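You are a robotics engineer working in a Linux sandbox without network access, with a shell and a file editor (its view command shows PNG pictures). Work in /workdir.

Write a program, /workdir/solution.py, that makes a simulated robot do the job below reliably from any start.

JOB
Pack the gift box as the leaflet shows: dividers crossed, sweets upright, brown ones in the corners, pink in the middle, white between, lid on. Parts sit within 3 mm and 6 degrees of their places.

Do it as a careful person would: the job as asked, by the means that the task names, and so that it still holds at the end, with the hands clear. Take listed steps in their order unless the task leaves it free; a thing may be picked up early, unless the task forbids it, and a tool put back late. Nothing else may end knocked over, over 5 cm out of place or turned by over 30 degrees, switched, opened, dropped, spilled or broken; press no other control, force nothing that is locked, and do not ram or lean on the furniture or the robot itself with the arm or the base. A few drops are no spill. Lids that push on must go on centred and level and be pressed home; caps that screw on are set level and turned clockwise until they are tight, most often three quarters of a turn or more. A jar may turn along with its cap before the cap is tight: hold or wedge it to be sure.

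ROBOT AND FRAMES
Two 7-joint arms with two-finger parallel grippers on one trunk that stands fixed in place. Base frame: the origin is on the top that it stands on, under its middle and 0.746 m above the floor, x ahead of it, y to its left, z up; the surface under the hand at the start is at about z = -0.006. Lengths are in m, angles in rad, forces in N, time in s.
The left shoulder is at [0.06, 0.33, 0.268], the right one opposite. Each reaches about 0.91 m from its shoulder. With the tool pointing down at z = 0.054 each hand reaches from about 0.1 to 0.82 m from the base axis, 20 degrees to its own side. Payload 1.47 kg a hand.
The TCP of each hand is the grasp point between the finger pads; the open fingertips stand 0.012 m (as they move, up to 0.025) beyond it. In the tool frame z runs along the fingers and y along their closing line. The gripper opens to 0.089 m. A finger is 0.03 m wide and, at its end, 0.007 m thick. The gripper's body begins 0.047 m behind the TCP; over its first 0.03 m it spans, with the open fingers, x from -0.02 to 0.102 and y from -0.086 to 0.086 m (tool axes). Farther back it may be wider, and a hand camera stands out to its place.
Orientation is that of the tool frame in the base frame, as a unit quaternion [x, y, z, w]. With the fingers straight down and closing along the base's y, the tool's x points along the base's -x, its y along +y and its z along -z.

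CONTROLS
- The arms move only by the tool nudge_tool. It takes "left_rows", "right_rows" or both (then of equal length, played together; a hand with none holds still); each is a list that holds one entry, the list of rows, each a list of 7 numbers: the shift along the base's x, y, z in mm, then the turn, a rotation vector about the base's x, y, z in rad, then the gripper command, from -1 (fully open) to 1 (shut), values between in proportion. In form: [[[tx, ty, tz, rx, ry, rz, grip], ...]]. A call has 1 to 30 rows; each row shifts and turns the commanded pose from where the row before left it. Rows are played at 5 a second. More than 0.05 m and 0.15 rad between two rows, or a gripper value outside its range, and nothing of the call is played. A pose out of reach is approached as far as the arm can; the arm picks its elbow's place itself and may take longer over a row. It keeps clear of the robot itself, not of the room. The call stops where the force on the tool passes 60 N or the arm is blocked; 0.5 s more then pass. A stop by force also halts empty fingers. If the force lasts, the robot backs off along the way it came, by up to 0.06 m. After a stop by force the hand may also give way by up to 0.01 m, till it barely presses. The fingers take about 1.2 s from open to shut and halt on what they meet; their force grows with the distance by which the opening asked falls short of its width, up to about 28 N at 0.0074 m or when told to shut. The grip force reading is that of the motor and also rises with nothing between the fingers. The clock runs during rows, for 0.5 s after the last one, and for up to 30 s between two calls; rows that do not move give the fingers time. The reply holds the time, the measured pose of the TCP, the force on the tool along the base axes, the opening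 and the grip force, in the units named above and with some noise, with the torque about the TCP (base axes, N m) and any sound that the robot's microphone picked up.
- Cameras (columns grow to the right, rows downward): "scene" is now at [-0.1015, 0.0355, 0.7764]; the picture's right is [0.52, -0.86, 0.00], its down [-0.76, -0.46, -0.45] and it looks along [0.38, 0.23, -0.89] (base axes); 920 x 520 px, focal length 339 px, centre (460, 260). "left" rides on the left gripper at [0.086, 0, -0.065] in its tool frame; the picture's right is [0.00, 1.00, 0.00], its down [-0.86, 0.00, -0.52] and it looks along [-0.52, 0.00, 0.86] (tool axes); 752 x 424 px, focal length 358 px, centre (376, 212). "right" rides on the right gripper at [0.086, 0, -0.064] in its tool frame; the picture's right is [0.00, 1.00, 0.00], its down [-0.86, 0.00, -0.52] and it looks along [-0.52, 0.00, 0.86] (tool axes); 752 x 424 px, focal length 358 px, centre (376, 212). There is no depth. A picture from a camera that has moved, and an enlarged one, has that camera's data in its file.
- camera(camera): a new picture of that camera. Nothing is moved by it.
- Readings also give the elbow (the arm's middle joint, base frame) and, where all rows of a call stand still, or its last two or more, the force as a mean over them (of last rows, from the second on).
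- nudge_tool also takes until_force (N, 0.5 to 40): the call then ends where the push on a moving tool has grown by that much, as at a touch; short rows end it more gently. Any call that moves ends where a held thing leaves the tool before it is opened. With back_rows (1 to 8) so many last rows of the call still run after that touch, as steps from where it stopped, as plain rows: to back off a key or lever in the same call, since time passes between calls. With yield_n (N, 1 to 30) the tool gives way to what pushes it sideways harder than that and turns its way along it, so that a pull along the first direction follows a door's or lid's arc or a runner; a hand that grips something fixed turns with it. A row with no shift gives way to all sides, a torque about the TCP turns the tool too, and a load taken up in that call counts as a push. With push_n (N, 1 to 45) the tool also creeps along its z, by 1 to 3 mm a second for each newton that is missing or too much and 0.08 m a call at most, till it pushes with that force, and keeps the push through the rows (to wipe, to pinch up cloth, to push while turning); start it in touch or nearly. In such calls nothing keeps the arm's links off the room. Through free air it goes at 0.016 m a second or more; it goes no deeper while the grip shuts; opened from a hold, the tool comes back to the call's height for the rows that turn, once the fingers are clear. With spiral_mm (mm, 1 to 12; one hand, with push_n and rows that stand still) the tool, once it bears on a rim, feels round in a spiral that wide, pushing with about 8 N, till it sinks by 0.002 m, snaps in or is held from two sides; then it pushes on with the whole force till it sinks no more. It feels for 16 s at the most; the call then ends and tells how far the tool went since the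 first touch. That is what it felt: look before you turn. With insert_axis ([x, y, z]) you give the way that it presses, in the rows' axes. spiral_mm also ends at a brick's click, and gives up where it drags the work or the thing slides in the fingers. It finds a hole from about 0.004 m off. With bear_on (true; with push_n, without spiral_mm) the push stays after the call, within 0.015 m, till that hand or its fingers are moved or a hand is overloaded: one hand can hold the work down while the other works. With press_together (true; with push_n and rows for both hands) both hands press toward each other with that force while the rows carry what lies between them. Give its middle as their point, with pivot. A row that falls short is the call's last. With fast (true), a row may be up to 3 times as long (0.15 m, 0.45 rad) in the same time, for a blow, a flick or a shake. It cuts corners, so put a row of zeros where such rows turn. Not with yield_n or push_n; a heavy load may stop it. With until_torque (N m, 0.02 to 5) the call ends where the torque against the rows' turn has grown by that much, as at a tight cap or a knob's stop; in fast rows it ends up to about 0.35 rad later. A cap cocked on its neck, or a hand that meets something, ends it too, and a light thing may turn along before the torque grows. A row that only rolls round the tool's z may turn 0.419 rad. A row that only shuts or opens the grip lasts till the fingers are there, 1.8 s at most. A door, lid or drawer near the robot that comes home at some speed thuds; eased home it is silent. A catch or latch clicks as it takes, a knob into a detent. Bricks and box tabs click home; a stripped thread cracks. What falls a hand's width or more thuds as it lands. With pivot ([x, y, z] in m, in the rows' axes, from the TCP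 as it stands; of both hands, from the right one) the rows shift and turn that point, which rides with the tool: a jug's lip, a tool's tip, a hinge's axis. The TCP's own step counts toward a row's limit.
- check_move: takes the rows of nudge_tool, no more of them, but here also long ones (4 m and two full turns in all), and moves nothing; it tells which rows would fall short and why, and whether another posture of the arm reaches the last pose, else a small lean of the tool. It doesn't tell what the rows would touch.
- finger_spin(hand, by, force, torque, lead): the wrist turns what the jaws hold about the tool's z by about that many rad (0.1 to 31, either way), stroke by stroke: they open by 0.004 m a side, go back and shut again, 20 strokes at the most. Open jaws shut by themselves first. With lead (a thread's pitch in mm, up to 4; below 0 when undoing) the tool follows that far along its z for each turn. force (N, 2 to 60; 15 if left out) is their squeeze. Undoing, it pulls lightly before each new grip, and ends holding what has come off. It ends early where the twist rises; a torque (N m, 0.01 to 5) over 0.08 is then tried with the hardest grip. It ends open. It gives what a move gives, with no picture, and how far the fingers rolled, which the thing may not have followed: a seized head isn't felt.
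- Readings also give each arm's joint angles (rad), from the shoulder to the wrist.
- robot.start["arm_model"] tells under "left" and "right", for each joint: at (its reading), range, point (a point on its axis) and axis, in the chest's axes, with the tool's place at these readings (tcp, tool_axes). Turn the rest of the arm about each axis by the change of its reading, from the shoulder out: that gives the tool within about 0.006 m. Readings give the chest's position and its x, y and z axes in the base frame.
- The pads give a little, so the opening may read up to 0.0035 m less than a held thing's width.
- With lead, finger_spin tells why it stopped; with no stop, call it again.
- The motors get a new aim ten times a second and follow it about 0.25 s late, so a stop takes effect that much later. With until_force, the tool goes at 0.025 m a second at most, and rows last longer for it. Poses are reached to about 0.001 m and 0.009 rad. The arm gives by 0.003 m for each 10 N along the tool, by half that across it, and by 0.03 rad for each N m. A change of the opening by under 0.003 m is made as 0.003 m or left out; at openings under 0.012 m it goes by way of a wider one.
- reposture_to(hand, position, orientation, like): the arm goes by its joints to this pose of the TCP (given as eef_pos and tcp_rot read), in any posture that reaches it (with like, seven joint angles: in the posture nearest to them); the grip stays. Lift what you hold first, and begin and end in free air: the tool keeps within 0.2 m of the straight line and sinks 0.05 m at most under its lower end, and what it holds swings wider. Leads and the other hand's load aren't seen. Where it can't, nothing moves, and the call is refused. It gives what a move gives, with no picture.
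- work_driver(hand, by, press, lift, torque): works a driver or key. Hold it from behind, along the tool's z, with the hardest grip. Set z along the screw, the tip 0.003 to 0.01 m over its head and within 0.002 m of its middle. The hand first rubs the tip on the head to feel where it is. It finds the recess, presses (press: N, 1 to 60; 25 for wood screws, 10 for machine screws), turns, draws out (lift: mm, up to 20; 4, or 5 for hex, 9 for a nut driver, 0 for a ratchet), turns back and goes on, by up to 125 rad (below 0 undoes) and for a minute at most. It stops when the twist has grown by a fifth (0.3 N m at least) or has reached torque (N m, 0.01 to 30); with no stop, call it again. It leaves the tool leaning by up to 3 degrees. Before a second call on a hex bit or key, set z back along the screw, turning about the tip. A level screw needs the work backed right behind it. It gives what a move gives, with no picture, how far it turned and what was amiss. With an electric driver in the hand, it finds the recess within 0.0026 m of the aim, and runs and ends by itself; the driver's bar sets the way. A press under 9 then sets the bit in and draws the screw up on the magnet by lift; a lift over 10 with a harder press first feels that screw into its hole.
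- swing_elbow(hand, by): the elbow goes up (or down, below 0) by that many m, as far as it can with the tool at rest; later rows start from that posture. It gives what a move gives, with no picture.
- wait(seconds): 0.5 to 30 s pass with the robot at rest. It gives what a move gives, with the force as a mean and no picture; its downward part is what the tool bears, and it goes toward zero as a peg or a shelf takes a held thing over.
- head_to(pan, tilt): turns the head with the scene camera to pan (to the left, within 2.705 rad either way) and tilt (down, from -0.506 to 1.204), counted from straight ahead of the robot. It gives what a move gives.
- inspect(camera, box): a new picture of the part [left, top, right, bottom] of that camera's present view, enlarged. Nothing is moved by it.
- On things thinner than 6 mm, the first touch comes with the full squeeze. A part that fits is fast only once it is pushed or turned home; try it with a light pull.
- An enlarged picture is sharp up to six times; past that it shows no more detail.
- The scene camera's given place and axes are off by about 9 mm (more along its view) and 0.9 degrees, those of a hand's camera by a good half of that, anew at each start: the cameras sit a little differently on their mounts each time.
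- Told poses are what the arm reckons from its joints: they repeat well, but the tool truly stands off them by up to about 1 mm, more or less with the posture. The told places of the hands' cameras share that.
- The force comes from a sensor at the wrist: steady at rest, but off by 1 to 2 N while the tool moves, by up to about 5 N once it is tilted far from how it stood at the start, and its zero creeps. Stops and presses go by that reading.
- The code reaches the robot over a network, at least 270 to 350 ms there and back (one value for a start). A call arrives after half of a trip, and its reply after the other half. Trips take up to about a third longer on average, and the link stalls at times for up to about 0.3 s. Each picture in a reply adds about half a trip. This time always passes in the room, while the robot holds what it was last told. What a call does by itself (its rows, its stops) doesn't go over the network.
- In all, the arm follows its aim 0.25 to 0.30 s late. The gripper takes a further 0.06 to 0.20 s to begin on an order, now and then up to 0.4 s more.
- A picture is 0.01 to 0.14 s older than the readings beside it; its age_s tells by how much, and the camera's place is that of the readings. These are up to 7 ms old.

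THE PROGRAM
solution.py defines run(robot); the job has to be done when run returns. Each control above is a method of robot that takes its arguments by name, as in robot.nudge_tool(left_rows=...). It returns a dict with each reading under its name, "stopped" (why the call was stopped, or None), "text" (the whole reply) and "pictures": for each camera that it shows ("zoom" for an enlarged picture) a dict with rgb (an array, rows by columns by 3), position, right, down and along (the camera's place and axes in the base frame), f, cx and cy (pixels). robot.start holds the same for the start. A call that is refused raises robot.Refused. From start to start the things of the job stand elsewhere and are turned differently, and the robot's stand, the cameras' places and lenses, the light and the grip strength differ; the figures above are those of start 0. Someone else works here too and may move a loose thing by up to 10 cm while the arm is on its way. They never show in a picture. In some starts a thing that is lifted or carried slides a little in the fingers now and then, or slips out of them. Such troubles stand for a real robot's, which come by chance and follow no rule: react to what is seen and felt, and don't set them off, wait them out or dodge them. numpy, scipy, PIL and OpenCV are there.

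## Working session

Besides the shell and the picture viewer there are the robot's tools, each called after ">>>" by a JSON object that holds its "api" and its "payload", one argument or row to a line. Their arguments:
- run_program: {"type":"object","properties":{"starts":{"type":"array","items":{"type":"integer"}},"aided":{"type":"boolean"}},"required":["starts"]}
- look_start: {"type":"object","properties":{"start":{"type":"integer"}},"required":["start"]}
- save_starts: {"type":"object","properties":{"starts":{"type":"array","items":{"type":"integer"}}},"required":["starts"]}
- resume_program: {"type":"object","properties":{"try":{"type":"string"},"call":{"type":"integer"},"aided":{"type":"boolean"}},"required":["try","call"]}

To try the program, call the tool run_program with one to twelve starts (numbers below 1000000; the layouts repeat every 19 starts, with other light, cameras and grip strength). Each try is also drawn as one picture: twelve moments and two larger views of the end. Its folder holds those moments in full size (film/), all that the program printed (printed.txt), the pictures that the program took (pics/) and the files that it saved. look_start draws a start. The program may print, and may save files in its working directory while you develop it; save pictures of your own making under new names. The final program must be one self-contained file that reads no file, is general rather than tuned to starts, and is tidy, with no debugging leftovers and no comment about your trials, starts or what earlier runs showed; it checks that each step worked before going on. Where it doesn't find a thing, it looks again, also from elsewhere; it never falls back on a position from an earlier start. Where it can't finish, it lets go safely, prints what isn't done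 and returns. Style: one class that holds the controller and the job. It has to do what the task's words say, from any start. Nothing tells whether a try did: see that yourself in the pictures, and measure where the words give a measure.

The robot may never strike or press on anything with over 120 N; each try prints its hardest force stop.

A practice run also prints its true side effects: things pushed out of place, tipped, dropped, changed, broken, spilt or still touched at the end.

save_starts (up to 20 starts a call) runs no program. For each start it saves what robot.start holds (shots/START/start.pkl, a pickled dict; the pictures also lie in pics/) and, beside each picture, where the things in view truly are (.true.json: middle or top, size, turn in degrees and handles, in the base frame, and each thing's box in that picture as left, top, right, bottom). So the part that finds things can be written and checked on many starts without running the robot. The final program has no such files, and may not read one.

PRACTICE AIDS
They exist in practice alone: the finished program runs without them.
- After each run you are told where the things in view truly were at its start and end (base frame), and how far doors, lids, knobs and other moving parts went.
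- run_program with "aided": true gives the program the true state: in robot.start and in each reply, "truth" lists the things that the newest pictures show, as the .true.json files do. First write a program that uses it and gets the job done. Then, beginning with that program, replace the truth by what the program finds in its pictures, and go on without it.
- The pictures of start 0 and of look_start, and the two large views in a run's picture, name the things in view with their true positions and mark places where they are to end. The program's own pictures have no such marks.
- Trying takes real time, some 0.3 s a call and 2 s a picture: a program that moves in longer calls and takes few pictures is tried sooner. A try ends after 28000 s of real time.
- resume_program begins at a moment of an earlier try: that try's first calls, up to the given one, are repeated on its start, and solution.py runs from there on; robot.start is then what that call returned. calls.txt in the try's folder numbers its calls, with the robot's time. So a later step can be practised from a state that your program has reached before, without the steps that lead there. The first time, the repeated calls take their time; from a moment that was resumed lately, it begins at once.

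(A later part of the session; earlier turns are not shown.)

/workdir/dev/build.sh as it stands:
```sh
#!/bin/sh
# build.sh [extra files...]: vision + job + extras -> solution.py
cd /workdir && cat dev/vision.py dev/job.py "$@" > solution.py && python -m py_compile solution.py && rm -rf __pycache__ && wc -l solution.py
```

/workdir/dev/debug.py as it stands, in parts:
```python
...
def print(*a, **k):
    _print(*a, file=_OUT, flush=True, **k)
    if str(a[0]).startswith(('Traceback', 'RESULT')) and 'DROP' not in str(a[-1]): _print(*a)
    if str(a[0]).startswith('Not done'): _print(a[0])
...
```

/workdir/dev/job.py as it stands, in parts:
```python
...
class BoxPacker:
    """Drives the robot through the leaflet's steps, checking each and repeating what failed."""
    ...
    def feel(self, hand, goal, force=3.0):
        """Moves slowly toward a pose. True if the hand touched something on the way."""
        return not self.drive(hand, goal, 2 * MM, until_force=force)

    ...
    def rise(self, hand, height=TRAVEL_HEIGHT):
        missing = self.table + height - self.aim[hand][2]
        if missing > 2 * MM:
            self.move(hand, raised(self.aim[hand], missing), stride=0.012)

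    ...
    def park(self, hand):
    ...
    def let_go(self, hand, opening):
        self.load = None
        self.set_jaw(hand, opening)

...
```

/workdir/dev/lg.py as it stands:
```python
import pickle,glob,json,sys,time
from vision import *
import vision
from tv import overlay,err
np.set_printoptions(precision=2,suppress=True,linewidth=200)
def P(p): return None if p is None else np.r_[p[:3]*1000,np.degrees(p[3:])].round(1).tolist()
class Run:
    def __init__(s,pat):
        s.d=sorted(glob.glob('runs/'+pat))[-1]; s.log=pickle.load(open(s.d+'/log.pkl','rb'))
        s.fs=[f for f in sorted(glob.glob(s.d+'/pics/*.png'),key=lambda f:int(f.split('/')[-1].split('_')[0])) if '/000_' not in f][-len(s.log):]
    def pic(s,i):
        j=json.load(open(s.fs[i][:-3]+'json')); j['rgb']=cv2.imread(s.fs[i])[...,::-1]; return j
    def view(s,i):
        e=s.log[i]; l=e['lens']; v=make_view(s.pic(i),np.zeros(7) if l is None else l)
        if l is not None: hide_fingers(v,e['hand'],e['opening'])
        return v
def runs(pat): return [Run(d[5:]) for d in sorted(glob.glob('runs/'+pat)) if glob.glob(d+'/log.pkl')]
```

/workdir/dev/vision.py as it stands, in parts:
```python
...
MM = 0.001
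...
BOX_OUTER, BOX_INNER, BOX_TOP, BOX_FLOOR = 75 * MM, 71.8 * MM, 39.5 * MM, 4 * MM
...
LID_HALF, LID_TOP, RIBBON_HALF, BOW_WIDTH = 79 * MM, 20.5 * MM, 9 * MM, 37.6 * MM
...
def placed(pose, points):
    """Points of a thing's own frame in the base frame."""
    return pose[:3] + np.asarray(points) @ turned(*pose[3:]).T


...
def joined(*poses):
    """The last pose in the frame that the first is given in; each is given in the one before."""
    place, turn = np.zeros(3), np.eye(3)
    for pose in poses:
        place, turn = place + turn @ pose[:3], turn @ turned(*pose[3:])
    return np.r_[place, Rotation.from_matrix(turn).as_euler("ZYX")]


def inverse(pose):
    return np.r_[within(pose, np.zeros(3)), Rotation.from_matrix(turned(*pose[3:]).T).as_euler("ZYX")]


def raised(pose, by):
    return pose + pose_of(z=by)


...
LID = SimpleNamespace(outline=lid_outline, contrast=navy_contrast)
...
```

>>> {"api": "run_program", "payload": {
  "starts": [317,318,320,322,324,325,326,329,330,332,335,339]
}}

```text
start 317: the program ran to its end; ended at 1110 s after 583 calls; force stops 0; side effects: none; picture: runs/089_start317/film.png
truly, at the start (base frame, m): 
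truly, at the end (base frame, m): gift box middle [0.386, -0.035, 0.015], turned 97.0 degrees; gold divider middle [0.362, -0.037, 0.01], turned -83.0 degrees; gold divider middle [0.41, -0.032, 0.01], turned -83.0 degrees; gold divider middle [0.384, -0.011, 0.01], turned 7.0 degrees; chocolate sweet middle [0.428, 0.019, 0.015], turned -17.0 degrees; coconut sweet middle [0.434, -0.03, 0.015], turned 21.0 degrees; coconut sweet middle [0.38, 0.013, 0.015], turned 51.0 degrees; gift box lid middle [0.385, -0.033, 0.04], turned -173.0 degrees; birthday candle middle [0.228, 0.961, 0.04], turned -85.0 degrees; decoration block middle [0.162, 1.031, 0.011], turned -85.0 degrees

start 318: the program ran to its end; ended at 1000 s after 502 calls; force stops 0; side effects: sweet strawberry1 broken; picture: runs/089_start318/film.png
truly, at the start (base frame, m): 
truly, at the end (base frame, m): gift box middle [0.341, -0.009, 0.013], turned -95.0 degrees; gold divider middle [0.365, -0.011, 0.008], turned -95.0 degrees; gold divider middle [0.343, 0.015, 0.008], turned -5.0 degrees; chocolate sweet middle [0.392, 0.035, 0.012], turned -153.0 degrees; coconut sweet middle [0.344, 0.039, 0.012], turned 40.0 degrees; coconut sweet middle [0.389, -0.013, 0.012], turned 116.0 degrees; strawberry sweet middle [0.341, -0.01, 0.012], turned -170.0 degrees; gift box lid middle [0.34, -0.009, 0.037], turned 175.0 degrees; spiked wheel middle [0.24, -0.994, 0.0], turned -27.0 degrees

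start 320: the program ran to its end; ended at 1116 s after 547 calls; force stops 0; side effects: none; picture: runs/089_start320/film.png
truly, at the start (base frame, m): gift box middle [0.265, 0.151, 0.012], turned -82.0 degrees; gold divider middle [0.157, 0.318, 0.009], turned -66.0 degrees; gold divider middle [0.198, 0.337, 0.009], turned -66.0 degrees; gold divider middle [0.239, 0.355, 0.009], turned -66.0 degrees; gold divider middle [0.28, 0.374, 0.009], turned -66.0 degrees; chocolate sweet middle [0.218, -0.052, 0.012], turned 122.0 degrees; chocolate sweet middle [0.194, -0.111, 0.012], turned 169.0 degrees; chocolate sweet middle [0.169, -0.17, 0.012], turned -144.0 degrees; chocolate sweet middle [0.277, -0.077, 0.012], turned -97.0 degrees; coconut sweet middle [0.253, -0.136, 0.012], turned -50.0 degrees; coconut sweet middle [0.228, -0.195, 0.012], turned -3.0 degrees; coconut sweet middle [0.336, -0.101, 0.012], turned 44.0 degrees; coconut sweet middle [0.312, -0.16, 0.012], turned 91.0 degrees; strawberry sweet middle [0.287, -0.219, 0.012], turned 138.0 degrees; gift box lid middle [0.143, 0.551, 0.013], turned 85.0 degrees; leaflet middle [0.508, 0.122, 0.125], turned -83.0 degrees
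truly, at the end (base frame, m): gift box middle [0.265, 0.151, 0.012], turned -82.0 degrees; gold divider middle [0.241, 0.148, 0.007], turned -82.0 degrees; gold divider middle [0.289, 0.154, 0.007], turned -82.0 degrees; gold divider middle [0.262, 0.175, 0.007], turned 8.0 degrees; chocolate sweet middle [0.211, 0.191, 0.012], turned 158.0 degrees; chocolate sweet middle [0.305, 0.205, 0.012], turned -88.0 degrees; coconut sweet middle [0.257, 0.198, 0.012], turned -128.0 degrees; coconut sweet middle [0.217, 0.145, 0.012], turned 4.0 degrees; coconut sweet middle [0.313, 0.158, 0.012], turned 55.0 degrees; strawberry sweet middle [0.265, 0.15, 0.012], turned 145.0 degrees; gift box lid middle [0.264, 0.151, 0.037], turned 98.0 degrees; slotted board middle [0.219, 0.346, 0.0], turned -66.0 degrees; spiked wheel middle [0.401, -0.861, -0.001], turned -15.0 degrees

start 322: the program ran to its end; ended at 979 s after 513 calls; force stops 0; side effects: none; picture: runs/089_start322/film.png
truly, at the start (base frame, m): 
truly, at the end (base frame, m): gift box middle [0.335, 0.046, 0.019], turned -76.0 degrees; gold divider middle [0.311, 0.04, 0.014], turned -76.0 degrees; gold divider middle [0.358, 0.052, 0.014], turned -76.0 degrees; gold divider middle [0.328, 0.069, 0.014], turned -166.0 degrees; chocolate sweet middle [0.37, 0.105, 0.018], turned -178.0 degrees; chocolate sweet middle [0.276, 0.08, 0.018], turned -99.0 degrees; coconut sweet middle [0.323, 0.093, 0.018], turned 29.0 degrees; coconut sweet middle [0.382, 0.058, 0.018], turned 135.0 degrees; strawberry sweet middle [0.335, 0.045, 0.018], turned 179.0 degrees; gift box lid middle [0.334, 0.047, 0.043], turned -76.0 degrees; spiked wheel middle [0.216, -0.918, 0.006], turned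 -27.0 degrees

start 324: the program ran to its end; ended at 1228 s after 669 calls; force stops 0; side effects: none; picture: runs/089_start324/film.png
truly, at the start (base frame, m): 
truly, at the end (base frame, m): gift box middle [0.367, 0.045, 0.016], turned -5.0 degrees; gold divider middle [0.344, 0.047, 0.011], turned -95.0 degrees; gold divider middle [0.391, 0.044, 0.011], turned -95.0 degrees; gold divider middle [0.369, 0.07, 0.011], turned 175.0 degrees; chocolate sweet middle [0.324, 0.096, 0.015], turned 115.0 degrees; chocolate sweet middle [0.419, 0.088, 0.015], turned -95.0 degrees; coconut sweet middle [0.415, 0.042, 0.015], turned -50.0 degrees; coconut sweet middle [0.372, 0.092, 0.015], turned 65.0 degrees; strawberry sweet middle [0.368, 0.046, 0.015], turned 179.0 degrees; gift box lid middle [0.366, 0.046, 0.04], turned 85.0 degrees; spiked wheel middle [0.334, -0.941, 0.003], turned -21.0 degrees; sugar rose middle [0.176, 1.026, 0.025], turned 121.0 degrees

start 325: the program ran to its end; ended at 1112 s after 542 calls; force stops 0; side effects: none; picture: runs/089_start325/film.png
truly, at the start (base frame, m): gift box middle [0.273, 0.125, 0.015], turned -86.0 degrees; gold divider middle [0.183, 0.309, 0.012], turned -78.0 degrees; gold divider middle [0.227, 0.318, 0.012], turned -78.0 degrees; gold divider middle [0.271, 0.328, 0.012], turned -78.0 degrees; gold divider middle [0.315, 0.338, 0.012], turned -78.0 degrees; chocolate sweet middle [0.229, -0.139, 0.015], turned -176.0 degrees; chocolate sweet middle [0.269, -0.189, 0.015], turned -129.0 degrees; chocolate sweet middle [0.31, -0.238, 0.015], turned -82.0 degrees; chocolate sweet middle [0.278, -0.099, 0.015], turned -35.0 degrees; coconut sweet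 middle [0.319, -0.148, 0.015], turned 12.0 degrees; coconut sweet middle [0.359, -0.198, 0.015], turned 59.0 degrees; coconut sweet middle [0.328, -0.058, 0.015], turned 106.0 degrees; coconut sweet middle [0.368, -0.108, 0.015], turned 153.0 degrees; strawberry sweet middle [0.409, -0.157, 0.015], turned -160.0 degrees; gift box lid middle [0.114, 0.485, 0.016], turned -2.0 degrees; leaflet middle [0.564, 0.249, 0.128], turned -82.0 degrees
truly, at the end (base frame, m): gift box middle [0.274, 0.125, 0.015], turned -86.0 degrees; gold divider middle [0.25, 0.123, 0.01], turned -86.0 degrees; gold divider middle [0.298, 0.127, 0.01], turned -86.0 degrees; gold divider middle [0.272, 0.149, 0.01], turned 4.0 degrees; chocolate sweet middle [0.318, 0.177, 0.015], turned -29.0 degrees; chocolate sweet middle [0.223, 0.169, 0.015], turned -48.0 degrees; coconut sweet middle [0.322, 0.129, 0.015], turned 21.0 degrees; coconut sweet middle [0.226, 0.122, 0.015], turned 58.0 degrees; coconut sweet middle [0.271, 0.173, 0.015], turned 68.0 degrees; strawberry sweet middle [0.274, 0.126, 0.015], turned -160.0 degrees; gift box lid middle [0.274, 0.126, 0.04], turned 4.0 degrees; spiked wheel middle [0.356, -0.876, 0.002], turned -16.0 degrees; slotted board middle [0.248, 0.323, 0.003], turned -78.0 degrees

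start 326: the program ran to its end; ended at 1166 s after 614 calls; force stops 0; side effects: none; picture: runs/089_start326/film.png
truly, at the start (base frame, m): 
truly, at the end (base frame, m): gift box middle [0.365, 0.002, 0.018], turned 101.0 degrees; gold divider middle [0.342, -0.002, 0.013], turned -79.0 degrees; gold divider middle [0.389, 0.007, 0.013], turned -79.0 degrees; gold divider middle [0.361, 0.026, 0.013], turned -169.0 degrees; chocolate sweet middle [0.403, 0.058, 0.018], turned -171.0 degrees; chocolate sweet middle [0.309, 0.04, 0.018], turned -90.0 degrees; coconut sweet middle [0.358, 0.05, 0.018], turned -90.0 degrees; coconut sweet middle [0.319, -0.006, 0.018], turned 25.0 degrees; coconut sweet middle [0.412, 0.011, 0.018], turned 66.0 degrees; strawberry sweet middle [0.366, 0.004, 0.018], turned 103.0 degrees; gift box lid middle [0.365, 0.002, 0.043], turned -79.0 degrees
RESULT trouble pack_divider [0] call 46 it slipped out of the fingers

start 329: the program ran to its end; ended at 1199 s after 617 calls; force stops 0; side effects: none; picture: runs/089_start329/film.png
truly, at the start (base frame, m): gift box middle [0.271, 0.011, 0.019], turned -106.0 degrees; gold divider middle [0.191, 0.21, 0.016], turned -93.0 degrees; gold divider middle [0.236, 0.208, 0.016], turned -93.0 degrees; gold divider middle [0.281, 0.205, 0.016], turned -93.0 degrees; gold divider middle [0.326, 0.202, 0.016], turned -93.0 degrees; chocolate sweet middle [0.19, -0.175, 0.019], turned 148.0 degrees; chocolate sweet middle [0.194, -0.239, 0.019], turned -165.0 degrees; chocolate sweet middle [0.197, -0.303, 0.019], turned -118.0 degrees; chocolate sweet middle [0.254, -0.172, 0.019], turned -71.0 degrees; coconut sweet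 middle [0.258, -0.235, 0.019], turned -24.0 degrees; coconut sweet middle [0.261, -0.299, 0.019], turned 23.0 degrees; coconut sweet middle [0.318, -0.168, 0.019], turned 70.0 degrees; coconut sweet middle [0.322, -0.232, 0.019], turned 117.0 degrees; strawberry sweet middle [0.325, -0.296, 0.019], turned 164.0 degrees; gift box lid middle [0.325, 0.459, 0.02], turned -175.0 degrees; leaflet middle [0.553, -0.078, 0.132], turned -83.0 degrees
truly, at the end (base frame, m): gift box middle [0.33, 0.023, 0.019], turned -106.0 degrees; gold divider middle [0.307, 0.03, 0.014], turned -106.0 degrees; gold divider middle [0.353, 0.017, 0.014], turned -107.0 degrees; gold divider middle [0.337, 0.046, 0.014], turned -16.0 degrees; chocolate sweet middle [0.399, 0.06, 0.019], turned -129.0 degrees; chocolate sweet middle [0.29, 0.088, 0.019], turned -70.0 degrees; coconut sweet middle [0.384, 0.013, 0.019], turned 104.0 degrees; coconut sweet middle [0.35, 0.068, 0.019], turned 119.0 degrees; strawberry sweet middle [0.334, 0.028, 0.019], turned -172.0 degrees; gift box lid middle [0.329, 0.024, 0.044], turned 164.0 degrees; spiked wheel middle [0.345, -0.979, 0.006], turned -18.0 degrees
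RESULT trouble calibrate ['right'] call 14 the box moved

start 330: the program ran to its end; ended at 1033 s after 515 calls; force stops 0; side effects: none; picture: runs/089_start330/film.png
truly, at the start (base frame, m): gift box middle [0.276, 0.042, 0.015], turned -93.0 degrees; gold divider middle [0.129, 0.207, 0.012], turned -87.0 degrees; gold divider middle [0.174, 0.21, 0.012], turned -87.0 degrees; gold divider middle [0.219, 0.213, 0.012], turned -87.0 degrees; gold divider middle [0.264, 0.215, 0.012], turned -87.0 degrees; chocolate sweet middle [0.291, -0.117, 0.015], turned 135.0 degrees; chocolate sweet middle [0.281, -0.18, 0.015], turned -178.0 degrees; chocolate sweet middle [0.27, -0.243, 0.015], turned -131.0 degrees; chocolate sweet middle [0.355, -0.128, 0.015], turned -84.0 degrees; coconut sweet middle [0.344, -0.191, 0.015], turned -37.0 degrees; coconut sweet middle [0.333, -0.254, 0.015], turned 10.0 degrees; coconut sweet middle [0.418, -0.138, 0.015], turned 57.0 degrees; coconut sweet middle [0.407, -0.202, 0.015], turned 104.0 degrees; strawberry sweet middle [0.396, -0.265, 0.015], turned 151.0 degrees; gift box lid middle [0.308, 0.442, 0.016], turned 39.0 degrees; steel sweet tray middle [0.344, -0.191, -0.001], turned -100.0 degrees
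truly, at the end (base frame, m): gift box middle [0.277, 0.042, 0.015], turned -94.0 degrees; gold divider middle [0.253, 0.044, 0.01], turned -94.0 degrees; gold divider middle [0.301, 0.041, 0.01], turned -94.0 degrees; gold divider middle [0.278, 0.066, 0.01], turned -4.0 degrees; chocolate sweet middle [0.328, 0.087, 0.015], turned -92.0 degrees; coconut sweet middle [0.28, 0.09, 0.015], turned 7.0 degrees; coconut sweet middle [0.325, 0.039, 0.015], turned 130.0 degrees; strawberry sweet middle [0.277, 0.043, 0.015], turned 174.0 degrees; gift box lid middle [0.277, 0.043, 0.04], turned 87.0 degrees; spiked wheel middle [0.382, -0.932, 0.002], turned -16.0 degrees

start 332: the program ran to its end; ended at 1864 s after 840 calls; force stops 0; side effects: none; picture: runs/089_start332/film.png
truly, at the start (base frame, m): 
truly, at the end (base frame, m): gift box middle [0.305, 0.024, 0.013], turned -73.0 degrees; gold divider middle [0.347, -0.008, 0.021], turned -7.0 degrees; gold divider middle [0.282, 0.017, 0.013], turned 107.0 degrees; gold divider middle [0.401, 0.215, 0.01], turned -98.0 degrees; gold divider middle [0.446, 0.209, 0.01], turned -98.0 degrees; chocolate sweet middle [0.245, -0.144, 0.013], turned 133.0 degrees; chocolate sweet middle [0.232, -0.207, 0.013], turned 180.0 degrees; chocolate sweet middle [0.218, -0.269, 0.013], turned -133.0 degrees; chocolate sweet middle [0.308, -0.157, 0.013], turned -86.0 degrees; coconut sweet middle [0.294, -0.22, 0.013], turned -39.0 degrees; coconut sweet middle [0.281, -0.283, 0.013], turned 8.0 degrees; coconut sweet middle [0.37, -0.171, 0.013], turned 55.0 degrees; coconut sweet middle [0.357, -0.233, 0.013], turned 102.0 degrees; strawberry sweet middle [0.344, -0.296, 0.013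], turned 149.0 degrees; gift box lid middle [0.352, 0.472, 0.014], turned -59.0 degrees; spiked wheel middle [0.309, -0.961, 0.0], turned -23.0 degrees
RESULT trouble pack_divider [0] call 47 it slipped out of the fingers
RESULT trouble pack_divider [0] call 70 the fingers closed on nothing
RESULT trouble pack_divider [0] call 88 the fingers met something
RESULT trouble pack_divider [0] call 116 it slipped out of the fingers
RESULT trouble pack_divider [0] call 145 it slipped out of the fingers
RESULT trouble pack_divider [0] call 194 the fingers met something
RESULT trouble pack_divider [1] call 305 no divider with its slots up is to be seen
RESULT trouble pack_divider [1] call 326 no divider with its slots up is to be seen
RESULT trouble pack_divider [1] call 369 the fingers met something
RESULT trouble pack_divider [1] call 415 no divider with its slots up is to be seen
RESULT trouble pack_divider [1] call 466 no divider with its slots up is to be seen
RESULT trouble pack_divider [1] call 516 the fingers met something
RESULT trouble pack_divider [1] call 568 no divider with its slots up is to be seen
RESULT trouble pack_divider [1] call 613 no divider with its slots up is to be seen
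RESULT trouble pack_divider [1] call 811 a divider does not stand as high as it should
RESULT trouble pack_divider [1] call 836 the fingers met something
Not done: divider 2 (the fingers met something)

start 335: the program ran to its end; ended at 1013 s after 519 calls; force stops 0; side effects: none; picture: runs/089_start335/film.png
truly, at the start (base frame, m): gift box middle [0.326, 0.062, 0.02], turned 85.0 degrees; gold divider middle [0.253, 0.282, 0.017], turned -101.0 degrees; gold divider middle [0.297, 0.273, 0.017], turned -101.0 degrees; gold divider middle [0.341, 0.265, 0.017], turned -101.0 degrees; gold divider middle [0.385, 0.256, 0.017], turned -101.0 degrees; chocolate sweet middle [0.325, -0.101, 0.019], turned 112.0 degrees; chocolate sweet middle [0.29, -0.155, 0.019], turned 159.0 degrees; chocolate sweet middle [0.256, -0.209, 0.019], turned -154.0 degrees; chocolate sweet middle [0.379, -0.136, 0.019], turned -107.0 degrees; coconut sweet middle [0.344, -0.189, 0.019], turned -60.0 degrees; coconut sweet middle [0.31, -0.243, 0.019], turned -13.0 degrees; coconut sweet middle [0.433, -0.17, 0.019], turned 34.0 degrees; coconut sweet middle [0.398, -0.224, 0.019], turned 81.0 degrees; strawberry sweet middle [0.363, -0.278, 0.019], turned 128.0 degrees; gift box lid middle [0.37, 0.448, 0.02], turned -91.0 degrees; slotted board middle [0.319, 0.269, 0.007], turned -101.0 degrees
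truly, at the end (base frame, m): gift box middle [0.325, 0.063, 0.02], turned 85.0 degrees; gold divider middle [0.301, 0.065, 0.015], turned -95.0 degrees; gold divider middle [0.349, 0.06, 0.015], turned -95.0 degrees; gold divider middle [0.327, 0.086, 0.015], turned 175.0 degrees; chocolate sweet middle [0.281, 0.114, 0.019], turned 91.0 degrees; chocolate sweet middle [0.378, 0.106, 0.019], turned -115.0 degrees; coconut sweet middle [0.33, 0.11, 0.019], turned -66.0 degrees; coconut sweet middle [0.373, 0.058, 0.019], turned 63.0 degrees; strawberry sweet middle [0.324, 0.063, 0.019], turned 154.0 degrees; gift box lid middle [0.326, 0.063, 0.044], turned -95.0 degrees; spiked wheel middle [0.288, -0.917, 0.007], turned -24.0 degrees

start 339: the program ran to its end; ended at 1230 s after 625 calls; force stops 0; side effects: none; picture: runs/089_start339/film.png
truly, at the start (base frame, m): gift box middle [0.265, 0.151, 0.012], turned -82.0 degrees; gold divider middle [0.157, 0.318, 0.009], turned -66.0 degrees; gold divider middle [0.198, 0.337, 0.009], turned -66.0 degrees; gold divider middle [0.239, 0.355, 0.009], turned -66.0 degrees; gold divider middle [0.28, 0.374, 0.009], turned -66.0 degrees; chocolate sweet middle [0.218, -0.052, 0.012], turned 122.0 degrees; chocolate sweet middle [0.194, -0.111, 0.012], turned 169.0 degrees; chocolate sweet middle [0.169, -0.17, 0.012], turned -144.0 degrees; chocolate sweet middle [0.277, -0.077, 0.012], turned -97.0 degrees; coconut sweet middle [0.253, -0.136, 0.012], turned -50.0 degrees; coconut sweet middle [0.228, -0.195, 0.012], turned -3.0 degrees; coconut sweet middle [0.336, -0.101, 0.012], turned 44.0 degrees; coconut sweet middle [0.312, -0.16, 0.012], turned 91.0 degrees; strawberry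 sweet middle [0.287, -0.219, 0.012], turned 138.0 degrees; gift box lid middle [0.143, 0.551, 0.013], turned 85.0 degrees; leaflet middle [0.508, 0.122, 0.125], turned -83.0 degrees
truly, at the end (base frame, m): gift box middle [0.266, 0.151, 0.012], turned -82.0 degrees; gold divider middle [0.242, 0.147, 0.007], turned -82.0 degrees; gold divider middle [0.289, 0.154, 0.007], turned -82.0 degrees; gold divider middle [0.262, 0.175, 0.007], turned 8.0 degrees; chocolate sweet middle [0.307, 0.205, 0.012], turned -139.0 degrees; chocolate sweet middle [0.211, 0.192, 0.012], turned -101.0 degrees; coconut sweet middle [0.259, 0.199, 0.012], turned -129.0 degrees; coconut sweet middle [0.313, 0.157, 0.012], turned 99.0 degrees; strawberry sweet middle [0.265, 0.15, 0.012], turned 145.0 degrees; gift box lid middle [0.266, 0.151, 0.037], turned 98.0 degrees; slotted board middle [0.218, 0.346, 0.0], turned -66.0 degrees; spiked wheel middle [0.401, -0.861, -0.001], turned -15.0 degrees
RESULT trouble pack_sweet [(1, 1)] call 412 it is not where it was seen
```

```bash
cd /workdir; sed -n '/>> put_lid/,$p' runs/089_start329/debug.txt | grep -v centre_sweet | cut -c1-150
```

```text
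>> put_lid [] call 561 t 1101.7
   look 121 call 565 scene sightings
>> check_sweets [] call 565 t 1113.5
   look 122 call 568 left look_at
    fit measure_box BOX [329.0, 24.4, -1.3, -14.5, 0.0, 0.0] d [-0.3, -0.0, -0.2, -0.0, 0.0, 0.0] 0.78
   look 123 call 571 left look_at
    fit measure_box BOX [329.0, 24.3, -1.3, -14.5, 0.0, 0.0] d [0.0, -0.0, -0.2, 0.0, 0.0, 0.0] 0.79
   look 124 call 572 left offset
  OFFSET check_sweets (-1, -1) [0.  0.8] hand [ 0.7 -0.2]
  OFFSET check_sweets (-1, 0) [ 0.2 -0.1] hand [-0.2 -0.2]
   look 125 call 573 left offset
  OFFSET check_sweets (-1, 1) [ 0.5 -0.3] hand [-0.4 -0.4]
  OFFSET check_sweets (0, -1) [-0.5  0.2] hand [0.3 0.5]
  OFFSET check_sweets (0, 0) [0.  1.3] hand [ 1.2 -0.3]
  OFFSET check_sweets (0, 1) [-0.9 -0. ] hand [0.2 0.9]
   look 126 call 574 left offset
  OFFSET check_sweets (1, -1) [-0.3  0. ] hand [0.1 0.2]
  OFFSET check_sweets (1, 0) [-0.4  0.1] hand [0.1 0.3]
   look 127 call 575 left offset
  OFFSET check_sweets (1, 1) [ 0.3 -0.5] hand [-0.5 -0.1]
  plan left [329.5, 475.5, -1.1, 94.5, 0.0, 0.0] [0.0, 0.0, 22.5, 0.0, 0.0, 0.0] [0.0, 0.0, 23.5, 90.0, 0.0, 0.0]
   look 128 call 578 left see_box
    fit measure_box BOX [329.1, 24.1, -1.2, -14.5, 0.0, 0.0] d [0.1, -0.2, -0.1, 0.0, 0.0, 0.0] 0.79
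  plan left [329.5, 475.5, -1.1, 94.5, 0.0, 0.0] [0.0, 0.0, 22.5, 0.0, 0.0, 0.0] [0.0, 0.0, 23.5, 90.0, 0.0, 0.0]
   look 129 call 581 left approach
  plan left [324.9, 459.1, -1.1, 95.1, 0.0, 0.0] [0.0, 0.0, 22.5, 0.0, 0.0, 0.0] [0.0, 0.0, 23.5, 90.0, 0.0, 0.0]
   look 130 call 584 left approach
>> take [] call 584 t 1137.5
    settle [-0.1, 0.1, -0.4, -0.8, -0.2, -0.1] jaw 59.8/0.1
    jaw 30.0 -> 37.4/24.7
>> press_lid [] call 591 t 1156.4
   look 131 call 592 left measure_lid
    fit measure_lid LID [0.9, 0.3, -23.4, 0.9, 0.2, 0.3] d [0.9, 0.3, -1.0, -0.0, -0.0, 0.2] 0.99
    settle [-0.4, -0.1, -0.1, -0.6, -0.4, -0.2] jaw 37.4/24.0
   look 132 call 595 left measure_lid
    fit measure_lid LID [0.6, -0.2, -23.1, 0.8, 0.3, 0.2] d [-0.3, -0.5, 0.3, -0.1, 0.1, -0.0] 0.98
    settle [-0.4, -0.0, -0.3, -0.8, -0.2, -0.2] jaw 37.4/24.6
   touch call 598 [-0.2, -0.5, 32.6] [-0.2, 0.5, 0.1] [-0.1, -0.04, 0.01]
   look 133 call 599 left measure_lid
    fit measure_lid LID [0.6, 0.1, -23.2, 0.8, 0.1, 0.2] d [0.0, 0.2, -0.1, 0.0, -0.2, -0.1] 0.99
>> press_lid [] call 601 t 1169.9
   look 134 call 602 left measure_lid
    fit measure_lid LID [0.4, 0.1, -23.4, 0.8, 0.1, 0.3] d [-0.2, 0.0, -0.2, -0.0, 0.0, 0.1] 0.99
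    settle [0.1, -0.1, 0.2, -0.2, -0.2, 0.3] jaw 37.4/24.6
   look 135 call 606 left measure_lid
    fit measure_lid LID [0.5, 0.2, -23.4, 0.8, 0.1, 0.2] d [0.1, 0.1, 0.0, -0.0, -0.0, -0.0] 0.99
    settle [-0.4, 0.1, -0.1, 0.4, -0.2, 0.3] jaw 37.4/24.3
   touch call 609 [-0.1, -0.5, 16.7] [-0.2, -0.1, 0.1] [-0.06, -0.06, 0.0]
   look 136 call 610 left measure_lid
    fit measure_lid LID [0.5, 0.1, -23.1, 0.7, 0.1, 0.3] d [0.1, -0.0, 0.3, -0.1, -0.0, 0.0] 0.99
   touch call 611 [0.5, -0.7, 15.0] [-0.5, 0.6, 0.6] [-0.01, -0.01, 0.0]
   look 137 call 612 left measure_lid
    fit measure_lid LID [0.5, -0.1, -21.5, -0.9, 0.1, 0.1] d [-0.1, -0.2, 1.6, -1.7, -0.0, -0.2] 0.99
    jaw 60.0 -> 60.5/0.0
   look 138 call 615 left put_lid
    fit put_lid LID [-0.1, 0.5, 23.9, 88.4, 0.1, 0.1] d [-0.1, 0.5, 0.4, -1.6, 0.1, 0.1] 0.99
   TRUTH no truth
END t 1198.7 calls 617
```

```bash
cd /workdir && sed -n '/>> pack_sweet \[(0, 0)/,/>> pack_sweet \[(0, 1)/p' runs/089_start318/debug.txt | grep -v "look\|fit" | cut -c1-130; grep -c draw_to runs/089_start318/debug.txt; echo; sed -n '/>> pack_divider \[0/,/call 305 no divider/p' runs/089_start332/debug.txt | grep -v "look\|fit meas\|>> strays\|TRUTH\|check \[" | cut -c1-210
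```

```text
>> pack_sweet [(0, 0)] call 188 t 406.6
  plan right [338.1, -326.7, 13.5, -60.0, 0.0, 0.0] [-0.0, 0.0, -11.5, 0.0, 0.0, 0.0] [0.0, 0.0, 20.6, 0.0, 0.0, 0.0]
  plan right [341.3, -324.1, 13.5, -60.0, 0.0, 0.0] [-0.0, 0.0, -11.5, 0.0, 0.0, 0.0] [0.0, 0.0, 20.6, 0.0, 0.0, 0.0]
>> take [] call 197 t 424.4
    settle [-0.3, 0.1, 0.4, -0.3, 0.0, 0.3] jaw 43.6/0.0
    jaw 25.2 -> 26.8/3.3
>> line_up [] call 201 t 435.8
    settle [0.2, -0.1, 0.1, 0.0, -0.1, -0.1] jaw 26.8/2.3
    settle [0.1, -0.1, 0.2, -0.0, -0.1, -0.1] jaw 26.8/2.9
    jaw 35.0 -> 35.2/0.0
    jaw 24.5 -> 24.0/0.1
    jaw 32.0 -> 32.0/0.1
  OFFSET pack_sweet (0, 0) [1.1 0.5] hand [1.1 0.5]
>> centre_sweet [(0, 0)] call 214 t 457.8
   TRUTH no truth
>> pack_sweet [(0, 1)] call 214 t 457.8
0

>> pack_divider [0] call 29 t 73.2
>> take_from_rack [True] call 29 t 73.2
  plan left [345.3, 215.6, 9.4, 82.5, 0.0, 0.0] [0.0, 0.0, -7.0, 0.0, 0.0, 0.0] [24.0, 0.0, 15.0, 90.0, 0.0, 0.0]
  plan left [348.5, 223.5, 9.4, 82.5, 0.0, 0.0] [0.0, 0.0, -7.0, 0.0, 0.0, 0.0] [24.0, 0.0, 15.0, 90.0, 0.0, 0.0]
>> take [0] call 39 t 99.4
    settle [-0.4, 0.1, -0.4, 0.1, 0.3, 0.1] jaw 20.1/0.0
    jaw 0.0 -> 2.4/24.3
    fit pack_divider DIV [-0.2, -0.2, 7.0, 0.1, -0.3, 0.0] d [-0.0, -0.2, 0.0, 0.1, 0.0, 0.0] 0.74
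>> line_up [] call 45 t 112.2
   STOPPED call 46 stopped in row 6 (left hand): the held thing left the tool; the commanded pose is now the measured one
RESULT trouble pack_divider [0] call 47 it slipped out of the fingers
>> recover [] call 47 t 115.6
    jaw 20.0 -> 20.1/0.0
>> pack_divider [0] call 48 t 117.5
>> fallen_divider [True] call 48 t 117.5
  strays [([357.4, 221.8, 11.3, -97.4, 0.1, 87.9], 0.86), ([391.6, 211.3, 14.3, 82.3, -0.0, -11.3], 0.47)]
  strays [([358.2, 222.0, 10.2, 82.6, -0.0, -88.2], 0.87), ([438.5, 212.0, 11.2, 82.5, -0.2, -8.7], 0.58)]
>> pick_up_divider [] call 60 t 136.0
  plan left [358.2, 222.0, 10.2, 82.6, -0.0, -0.0] [-60.0, 0.0, -6.0, 0.0, 0.0, 0.0] [24.0, 0.0, 15.0, 90.0, 0.0, 0.0]
>> take [] call 62 t 141.2
    settle [-0.2, 0.7, 0.6, 0.2, 0.0, -0.2] jaw 31.6/0.1
   touch call 67 [0.3, 0.2, 3.7] [-0.3, -0.2, 0.5] [0.01, -0.07, 0.01]
   STOPPED call 69 stopped in row 3 (left hand): the held thing left the tool; the commanded pose is now the measured one
    jaw 20.0 -> 19.7/0.0
RESULT trouble pack_divider [0] call 70 the fingers closed on nothing
>> recover [] call 70 t 156.3
    jaw 32.0 -> 31.6/0.0
>> pack_divider [0] call 72 t 160.4
>> fallen_divider [True] call 72 t 160.4
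  strays [([367.0, 220.9, 11.1, -96.1, 0.1, 88.8], 0.91)]
  strays [([367.7, 220.7, 10.7, -96.1, 0.1, -91.1], 0.86), ([441.4, 210.6, 11.9, 82.0, -0.2, -7.2], 0.58)]
>> pick_up_divider [] call 84 t 178.6
  plan left [367.7, 220.7, 10.7, 83.9, -0.1, 0.0] [-60.0, 0.0, -6.0, 0.0, 0.0, 0.0] [24.0, 0.0, 15.0, 90.0, 0.0, 0.0]
>> take [] call 86 t 183.7
    settle [-0.1, 0.1, -0.0, 0.1, 0.4, 0.1] jaw 32.0/0.2
   touch call 88 [1.1, -0.9, 8.1] [-0.5, -0.7, 0.9] [0.03, -0.11, 0.01]
RESULT trouble pack_divider [0] call 88 the fingers met something
>> recover [] call 88 t 189.1
>> pack_divider [0] call 89 t 191.4
>> fallen_divider [True] call 89 t 191.4
  strays [([367.0, 220.7, 11.6, 83.9, -0.1, 91.3], 0.88)]
  strays [([367.8, 220.9, 10.7, -96.1, 0.1, 88.5], 0.86), ([441.7, 210.9, 11.7, -98.0, 0.2, 7.3], 0.58)]
>> pick_up_divider [] call 101 t 209.5
  plan left [367.8, 220.9, 10.7, -96.1, 0.1, 0.0] [-60.0, 0.0, -6.0, 0.0, 0.0, 0.0] [24.0, 0.0, 15.0, 270.0, 0.0, 0.0]
>> take [] call 104 t 220.1
    settle [0.4, 0.3, -0.7, 0.2, -0.3, -0.1] jaw 32.3/0.1
   touch call 109 [0.6, 0.7, 3.2] [0.0, -0.1, 0.3] [0.03, 0.0, 0.01]
    jaw 20.0 -> 22.1/17.6
>> hand_over [] call 113 t 238.9
   STOPPED call 115 stopped in row 10 (left hand): the held thing left the tool; the commanded pose is now the measured one
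   SOUND call 115 heard: thud
RESULT trouble pack_divider [0] call 116 it slipped out of the fingers
>> recover [] call 116 t 246.5
    jaw 32.0 -> 31.6/0.1
>> pack_divider [0] call 117 t 248.3
>> fallen_divider [True] call 117 t 248.3
  strays [([347.2, 26.5, 22.6, 145.5, 22.3, -64.5], 0.49)]
  strays [([346.5, 25.9, 20.8, 145.0, 16.0, 68.6], 0.94), ([397.5, 202.6, 13.2, 81.1, 0.7, -6.3], 0.42)]
>> pick_up_divider [] call 131 t 271.6
  plan right [346.5, 25.9, 20.8, -35.0, -16.0, 0.0] [-60.0, 0.0, -6.0, 0.0, 0.0, 0.0] [24.0, 0.0, 15.0, 270.0, 0.0, 0.0]
>> take [] call 136 t 290.8
    settle [-0.3, 0.0, -0.4, -0.0, -0.1, -0.2] jaw 30.9/0.1
   touch call 141 [0.1, 0.5, 2.7] [0.0, 0.5, 0.4] [-0.07, 0.02, -0.01]
    jaw 20.0 -> 22.4/16.3
   STOPPED call 144 stopped in row 3 (right hand): the held thing left the tool; the commanded pose is now the measured one
RESULT trouble pack_divider [0] call 145 it slipped out of the fingers
>> recover [] call 145 t 307.1
    jaw 31.2 -> 31.3/0.0
>> pack_divider [0] call 147 t 311.2
>> fallen_divider [True] call 147 t 311.2
  strays [([332.4, 22.8, -0.9, -42.8, 0.1, -82.4], 0.77)]
  strays [([330.3, 22.6, -6.6, 137.3, 0.1, -52.6], 0.45)]
  strays [([449.0, 208.9, 9.0, 80.6, 1.3, -11.3], 0.6)]
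  strays []
  strays [([330.3, 24.3, -3.0, 137.6, -1.0, -86.9], 0.86), ([373.2, 159.4, 77.2, -98.6, 0.1, 24.5], 0.38)]
  strays [([330.8, 24.4, -5.2, -42.4, 1.2, 88.9], 0.85)]
>> pick_up_divider [] call 186 t 383.7
  plan right [330.8, 24.4, -5.2, -42.4, 1.2, -0.0] [-15.0, 0.0, -6.0, 0.0, 0.0, 0.0] [24.0, 0.0, 15.0, 270.0, 0.0, 0.0]
>> take [] call 192 t 404.8
    settle [-0.4, -0.1, -0.1, -0.1, 0.0, -0.1] jaw 31.6/0.2
   touch call 194 [-0.1, 0.4, 8.2] [0.0, 0.1, 0.5] [-0.04, 0.02, 0.0]
RESULT trouble pack_divider [0] call 194 the fingers met something
>> recover [] call 194 t 410.6
>> pack_divider [0] call 195 t 413.0
>> fallen_divider [True] call 195 t 413.0
  strays [([331.5, 24.1, -1.2, 137.3, 0.2, 83.0], 0.79)]
  strays [([330.4, 22.9, -7.4, -42.7, -0.1, 53.4], 0.44)]
  strays []
  strays [([330.7, 24.1, -5.3, 137.3, 0.2, -62.6], 0.56)]
  strays [([330.6, 22.8, -6.9, -42.7, -0.2, 53.0], 0.42)]
>> take_from_rack [True] call 226 t 462.4
  plan left [307.9, 220.4, 9.4, 81.7, 0.0, 0.0] [0.0, 0.0, -7.0, 0.0, 0.0, 0.0] [24.0, 0.0, 15.0, 90.0, 0.0, 0.0]
  plan left [311.5, 228.3, 9.4, 81.7, 0.0, 0.0] [0.0, 0.0, -7.0, 0.0, 0.0, 0.0] [24.0, 0.0, 15.0, 90.0, 0.0, 0.0]
>> take [0] call 236 t 485.0
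    settle [0.6, -1.2, -0.7, 0.3, 0.2, -0.2] jaw 19.7/0.0
    jaw 0.0 -> 2.4/24.5
    fit pack_divider DIV [0.8, 0.0, 7.2, -0.0, -0.1, 0.0] d [0.0, 0.0, 0.0, -0.0, 0.0, 0.0] 0.7
>> line_up [] call 244 t 500.2
    settle [-0.1, -0.4, -0.1, -0.2, 0.1, -0.4] jaw 2.4/24.5
    settle [-0.1, -0.5, -0.2, -0.2, 0.1, -0.4] jaw 2.4/24.2
>> lower_in ['left'] call 254 t 515.3
   touch call 255 [0.3, -1.1, 7.5] [-0.7, -0.3, -0.2] [0.04, -0.1, 0.01]
   touch call 256 [0.3, -0.3, 7.4] [-0.8, -0.4, -0.3] [0.06, -0.13, 0.01]
    jaw 14.0 -> 13.9/0.0
>> press_divider ['left'] call 258 t 527.5
    settle [0.3, -0.2, 0.2, 0.1, -0.0, 0.3] jaw 40.8/0.0
   touch call 265 [1.1, -0.1, 8.7] [-0.6, -0.2, 0.0] [0.05, -0.09, 0.01]
>> pack_divider [1] call 265 t 538.7
>> take_from_rack [True] call 265 t 538.7
RESULT trouble pack_divider [1] call 305 no divider with its slots up is to be seen
```

```bash
cd /workdir && cat > /tmp/p.py <<'E'


def run(robot):
    job = BoxPacker(robot); job.parked = {"right"}; job.jaw["left"] = 0.03
    out = open("out.txt", "w")
    def show(tag):
        T = robot.camera(camera="scene").get("truth") or []
        print(tag, job.readings["left_eef_pos"], job.readings["left_ft_force"], [(t["name"][:4], t["centre"], t["yaw"]) for t in T if t["name"][:4] in ("gift", "stra", "coco")], file=out, flush=True)
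    show("start")
    goal = raised(job.aim["left"], -36 * MM)
    for force in (4, 15, 15, 30):
        job.feel("left", goal, force)
        print(job.readings["text"].split("\n")[0][:200], file=out)
        show(force)
E
dev/build.sh /tmp/p.py
```

```text
1657 solution.py
```

>>> {"api": "resume_program", "payload": {
  "try": "089_start329",
  "call": 608,
  "aided": true
}}

```text
start 329: the program ran to its end; ended at 1191 s after 9 calls; force stops 0; side effects: sweet lid is still touched; picture: runs/090_start329/film.png
truly, at the start (base frame, m): gift box middle [0.271, 0.011, 0.019], turned -106.0 degrees; gold divider middle [0.191, 0.21, 0.016], turned -93.0 degrees; gold divider middle [0.236, 0.208, 0.016], turned -93.0 degrees; gold divider middle [0.281, 0.205, 0.016], turned -93.0 degrees; gold divider middle [0.326, 0.202, 0.016], turned -93.0 degrees; chocolate sweet middle [0.19, -0.175, 0.019], turned 148.0 degrees; chocolate sweet middle [0.194, -0.239, 0.019], turned -165.0 degrees; chocolate sweet middle [0.197, -0.303, 0.019], turned -118.0 degrees; chocolate sweet middle [0.254, -0.172, 0.019], turned -71.0 degrees; coconut sweet middle [0.258, -0.235, 0.019], turned -24.0 degrees; coconut sweet middle [0.261, -0.299, 0.019], turned 23.0 degrees; coconut sweet middle [0.318, -0.168, 0.019], turned 70.0 degrees; coconut sweet middle [0.322, -0.232, 0.019], turned 117.0 degrees; strawberry sweet middle [0.325, -0.296, 0.019], turned 164.0 degrees; gift box lid middle [0.325, 0.459, 0.02], turned -175.0 degrees; leaflet middle [0.553, -0.078, 0.132], turned -83.0 degrees
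truly, at the end (base frame, m): gift box middle [0.332, 0.02, 0.019], turned -104.0 degrees; gift box lid middle [0.332, 0.02, 0.044], turned 166.0 degrees; slotted board middle [0.259, 0.207, 0.007], turned -93.0 degrees; leaflet middle [0.553, -0.078, 0.132], turned -83.0 degrees; steel sweet tray middle [0.258, -0.235, 0.003], turned -87.0 degrees; spiked wheel middle [0.345, -0.979, 0.006], turned -18.0 degrees
```

```bash
cd /workdir && cat runs/090_start329/out.txt | tr -d "'"
```

```text
start [0.3286, 0.025, 0.0894] [0.1, 0.1, -1.0] [(gift, [0.33, 0.023, 0.019], -105.0), (gift, [0.329, 0.024, 0.063], 166.0)]
time_s: 1182.9
4 [0.3288, 0.0244, 0.0701] [0.1, 0.4, 0.6] [(gift, [0.33, 0.023, 0.019], -104.0), (gift, [0.329, 0.024, 0.044], 166.0)]
time_s: 1185.3
15 [0.3296, 0.0235, 0.0702] [0.7, -0.2, 0.5] [(gift, [0.33, 0.022, 0.019], -104.0), (gift, [0.329, 0.023, 0.044], 166.0)]
time_s: 1187.5
15 [0.3294, 0.0247, 0.0699] [-0.2, 1.1, 1.7] [(gift, [0.33, 0.022, 0.019], -104.0), (gift, [0.329, 0.024, 0.044], 166.0)]
time_s: 1190.7
30 [0.3316, 0.0212, 0.07] [-0.6, 0.3, 1.6] [(gift, [0.332, 0.02, 0.019], -104.0), (gift, [0.332, 0.02, 0.044], 166.0)]
```

```bash
cd /workdir && cat > dev/lidp.py <<'E'
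import sys,glob,re,numpy as np
for pat in sys.argv[1:]:
  for d in sorted(glob.glob('runs/'+pat)):
    s=open(d+'/debug.txt').read()
    if '>> press_lid' not in s: continue
    n=s.count('>> press_lid'); s=s[s.rindex('>> press_lid'):]
    T=[eval(m)[2] for m in re.findall(r'touch call \d+ (\[.*?\])',s)]; F=[eval(m) for m in re.findall(r'measure_lid LID (\[.*?\])',s)][2:]
    e=re.findall(r'put_lid LID \[.*?\] d (\[.*?\])',s)
    print(d[-3:],n,[round(t+f[2]-T[0]-F[0][2],1) for t,f in zip(T,F)][1:],'yaw',round(F[-1][3]-F[0][3],1),'z',eval(e[0])[2] if e else None,end=' | ')
E
python dev/lidp.py '070_*' '082_*' '084_*' '089_*'
cat > /tmp/p.py <<'E'


def run(robot):
    job = BoxPacker(robot); job.parked = {"right"}
    job.let_go("left", 60 * MM)
    job.rise("left", 0.14)
    job.park("left")
E
dev/build.sh /tmp/p.py
```

```text
192 1 [0.0] yaw 0.1 z -0.0 | 194 1 [-0.0] yaw -0.1 z -0.1 | 195 1 [0.0] yaw 0.0 z 0.0 | 197 1 [-0.2] yaw 0.0 z -1.3 | 198 1 [0.0] yaw 0.0 z -0.0 | 199 1 [-0.1] yaw 0.0 z -0.1 | 200 1 [0.0] yaw 0.0 z -0.5 | 201 1 [0.0] yaw 0.0 z -0.4 | 202 1 [-0.1] yaw 0.2 z 0.4 | 205 2 [0.0] yaw 0.0 z -0.3 | 206 1 [0.0] yaw 0.0 z -0.3 | 207 1 [0.2] yaw 0.1 z -0.2 | 209 1 [-0.1] yaw -0.1 z 0.3 | 210 2 [-0.2] yaw 0.0 z 0.3 | 212 1 [0.0] yaw 0.0 z -0.4 | 215 1 [0.0] yaw 0.0 z -0.5 | 222 1 [0.1] yaw -0.1 z 0.1 | 223 1 [0.1] yaw 0.1 z -0.1 | 227 4 [-0.2] yaw 0.0 z 0.1 | 229 1 [-0.0] yaw 0.1 z -0.2 | 231 1 [-0.2] yaw 0.0 z -0.1 | 237 1 [-0.0] yaw 0.0 z 0.2 | 241 1 [0.1] yaw 0.1 z 0.1 | 242 1 [0.1] yaw 0.0 z 0.1 | 300 1 [-0.2] yaw 0.0 z -0.4 | 301 1 [-0.1] yaw -0.1 z -0.3 | 302 1 [-0.3] yaw 0.0 z -0.3 | 304 1 [0.1] yaw 0.0 z -0.2 | 306 1 [-0.9] yaw 0.1 z -0.1 | 308 1 [0.0] yaw 0.0 z -0.4 | 309 1 [0.0] yaw 0.0 z -1.0 | 310 1 [0.0] yaw 0.0 z 0.4 | 311 1 [0.0] yaw 0.1 z -0.1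 | 312 1 [-0.1] yaw 0.0 z -0.0 | 314 1 [-0.1] yaw 0.0 z 0.0 | 315 1 [0.1] yaw 0.0 z -0.3 | 317 2 [0.1] yaw 0.0 z -0.1 | 318 1 [0.1] yaw 0.0 z -0.3 | 320 1 [0.0] yaw 0.0 z 0.2 | 322 1 [-0.0] yaw 0.1 z 0.2 | 324 1 [0.0] yaw 0.0 z -0.1 | 325 1 [0.0] yaw 0.0 z -0.3 | 326 1 [-0.2] yaw 0.0 z -0.3 | 329 2 [-0.1] yaw -1.6 z 0.4 | 330 1 [0.0] yaw 0.0 z -0.4 | 335 1 [0.0] yaw 0.0 z -0.4 | 339 1 [0.0] yaw 0.0 z -0.3 | 1650 solution.py
```

>>> {"api": "resume_program", "payload": {
  "try": "089_start329",
  "call": 610
}}

```text
start 329: the program ran to its end; ended at 1196 s after 4 calls; force stops 0; side effects: none; picture: runs/091_start329/film.png
truly, at the start (base frame, m): gift box middle [0.271, 0.011, 0.019], turned -106.0 degrees; gold divider middle [0.191, 0.21, 0.016], turned -93.0 degrees; gold divider middle [0.236, 0.208, 0.016], turned -93.0 degrees; gold divider middle [0.281, 0.205, 0.016], turned -93.0 degrees; gold divider middle [0.326, 0.202, 0.016], turned -93.0 degrees; chocolate sweet middle [0.19, -0.175, 0.019], turned 148.0 degrees; chocolate sweet middle [0.194, -0.239, 0.019], turned -165.0 degrees; chocolate sweet middle [0.197, -0.303, 0.019], turned -118.0 degrees; chocolate sweet middle [0.254, -0.172, 0.019], turned -71.0 degrees; coconut sweet middle [0.258, -0.235, 0.019], turned -24.0 degrees; coconut sweet middle [0.261, -0.299, 0.019], turned 23.0 degrees; coconut sweet middle [0.318, -0.168, 0.019], turned 70.0 degrees; coconut sweet middle [0.322, -0.232, 0.019], turned 117.0 degrees; strawberry sweet middle [0.325, -0.296, 0.019], turned 164.0 degrees; gift box lid middle [0.325, 0.459, 0.02], turned -175.0 degrees; leaflet middle [0.553, -0.078, 0.132], turned -83.0 degrees
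truly, at the end (base frame, m): gift box middle [0.329, 0.023, 0.019], turned -104.0 degrees; gift box lid middle [0.329, 0.023, 0.044], turned 166.0 degrees; spiked wheel middle [0.345, -0.979, 0.006], turned -18.0 degrees
```

```bash
cd /workdir && cat > dev/lidg.py <<'E'
from lg import *
G=[]
for r in sum((runs(p) for p in sys.argv[1:]),[]):
    E=[e for e in r.log if e['where']=='measure_lid'][-2:]
    if len(E)<2: continue
    g=[]
    for e in E:
        p=joined(inverse(e['box']),e['hand'],e['fits'][-1][2]); s=placed(p,np.array([[1,0,0],[-1,0,0],[0,1,0],[0,-1,0]])*LID_HALF)[:,2]-BOX_TOP+.016
        g+=[s.max()*1000,s.min()*1000]
    G.append(g)
G=np.array(G); print(np.sort(G[:,0])[-8:],np.sort(G[:,1])[:8],np.sort(G[:,2])[-8:],np.sort(G[:,3])[:8])
E
python dev/lidg.py '070_*' '082_*' '084_*' '089_*'; grep -n "look" runs/089_start332/debug.txt | awk '$5>147 && $5<226 {printf "%s ", $3}'; echo; grep -n "look" runs/089_start332/debug.txt | awk '$5>48 && $5<147 {printf "%s:%s ", $3,$5}'
```

```text
[0.3  0.35 0.36 0.37 0.42 0.63 0.76 0.9 ] [-1.28 -1.05 -0.88 -0.6  -0.44 -0.43 -0.43 -0.4 ] [0.26 0.29 0.31 0.41 0.51 0.61 0.73 0.73] [-1.58 -1.08 -0.97 -0.57 -0.56 -0.48 -0.46 -0.45]
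27 28 29 30 31 32 33 34 35 36 37 38 39 40 41 42 43 44 45 46 47 
11:51 12:54 13:57 14:60 15:75 16:78 17:81 18:84 19:92 20:95 21:98 22:101 23:122 24:125 25:128 26:131 
```

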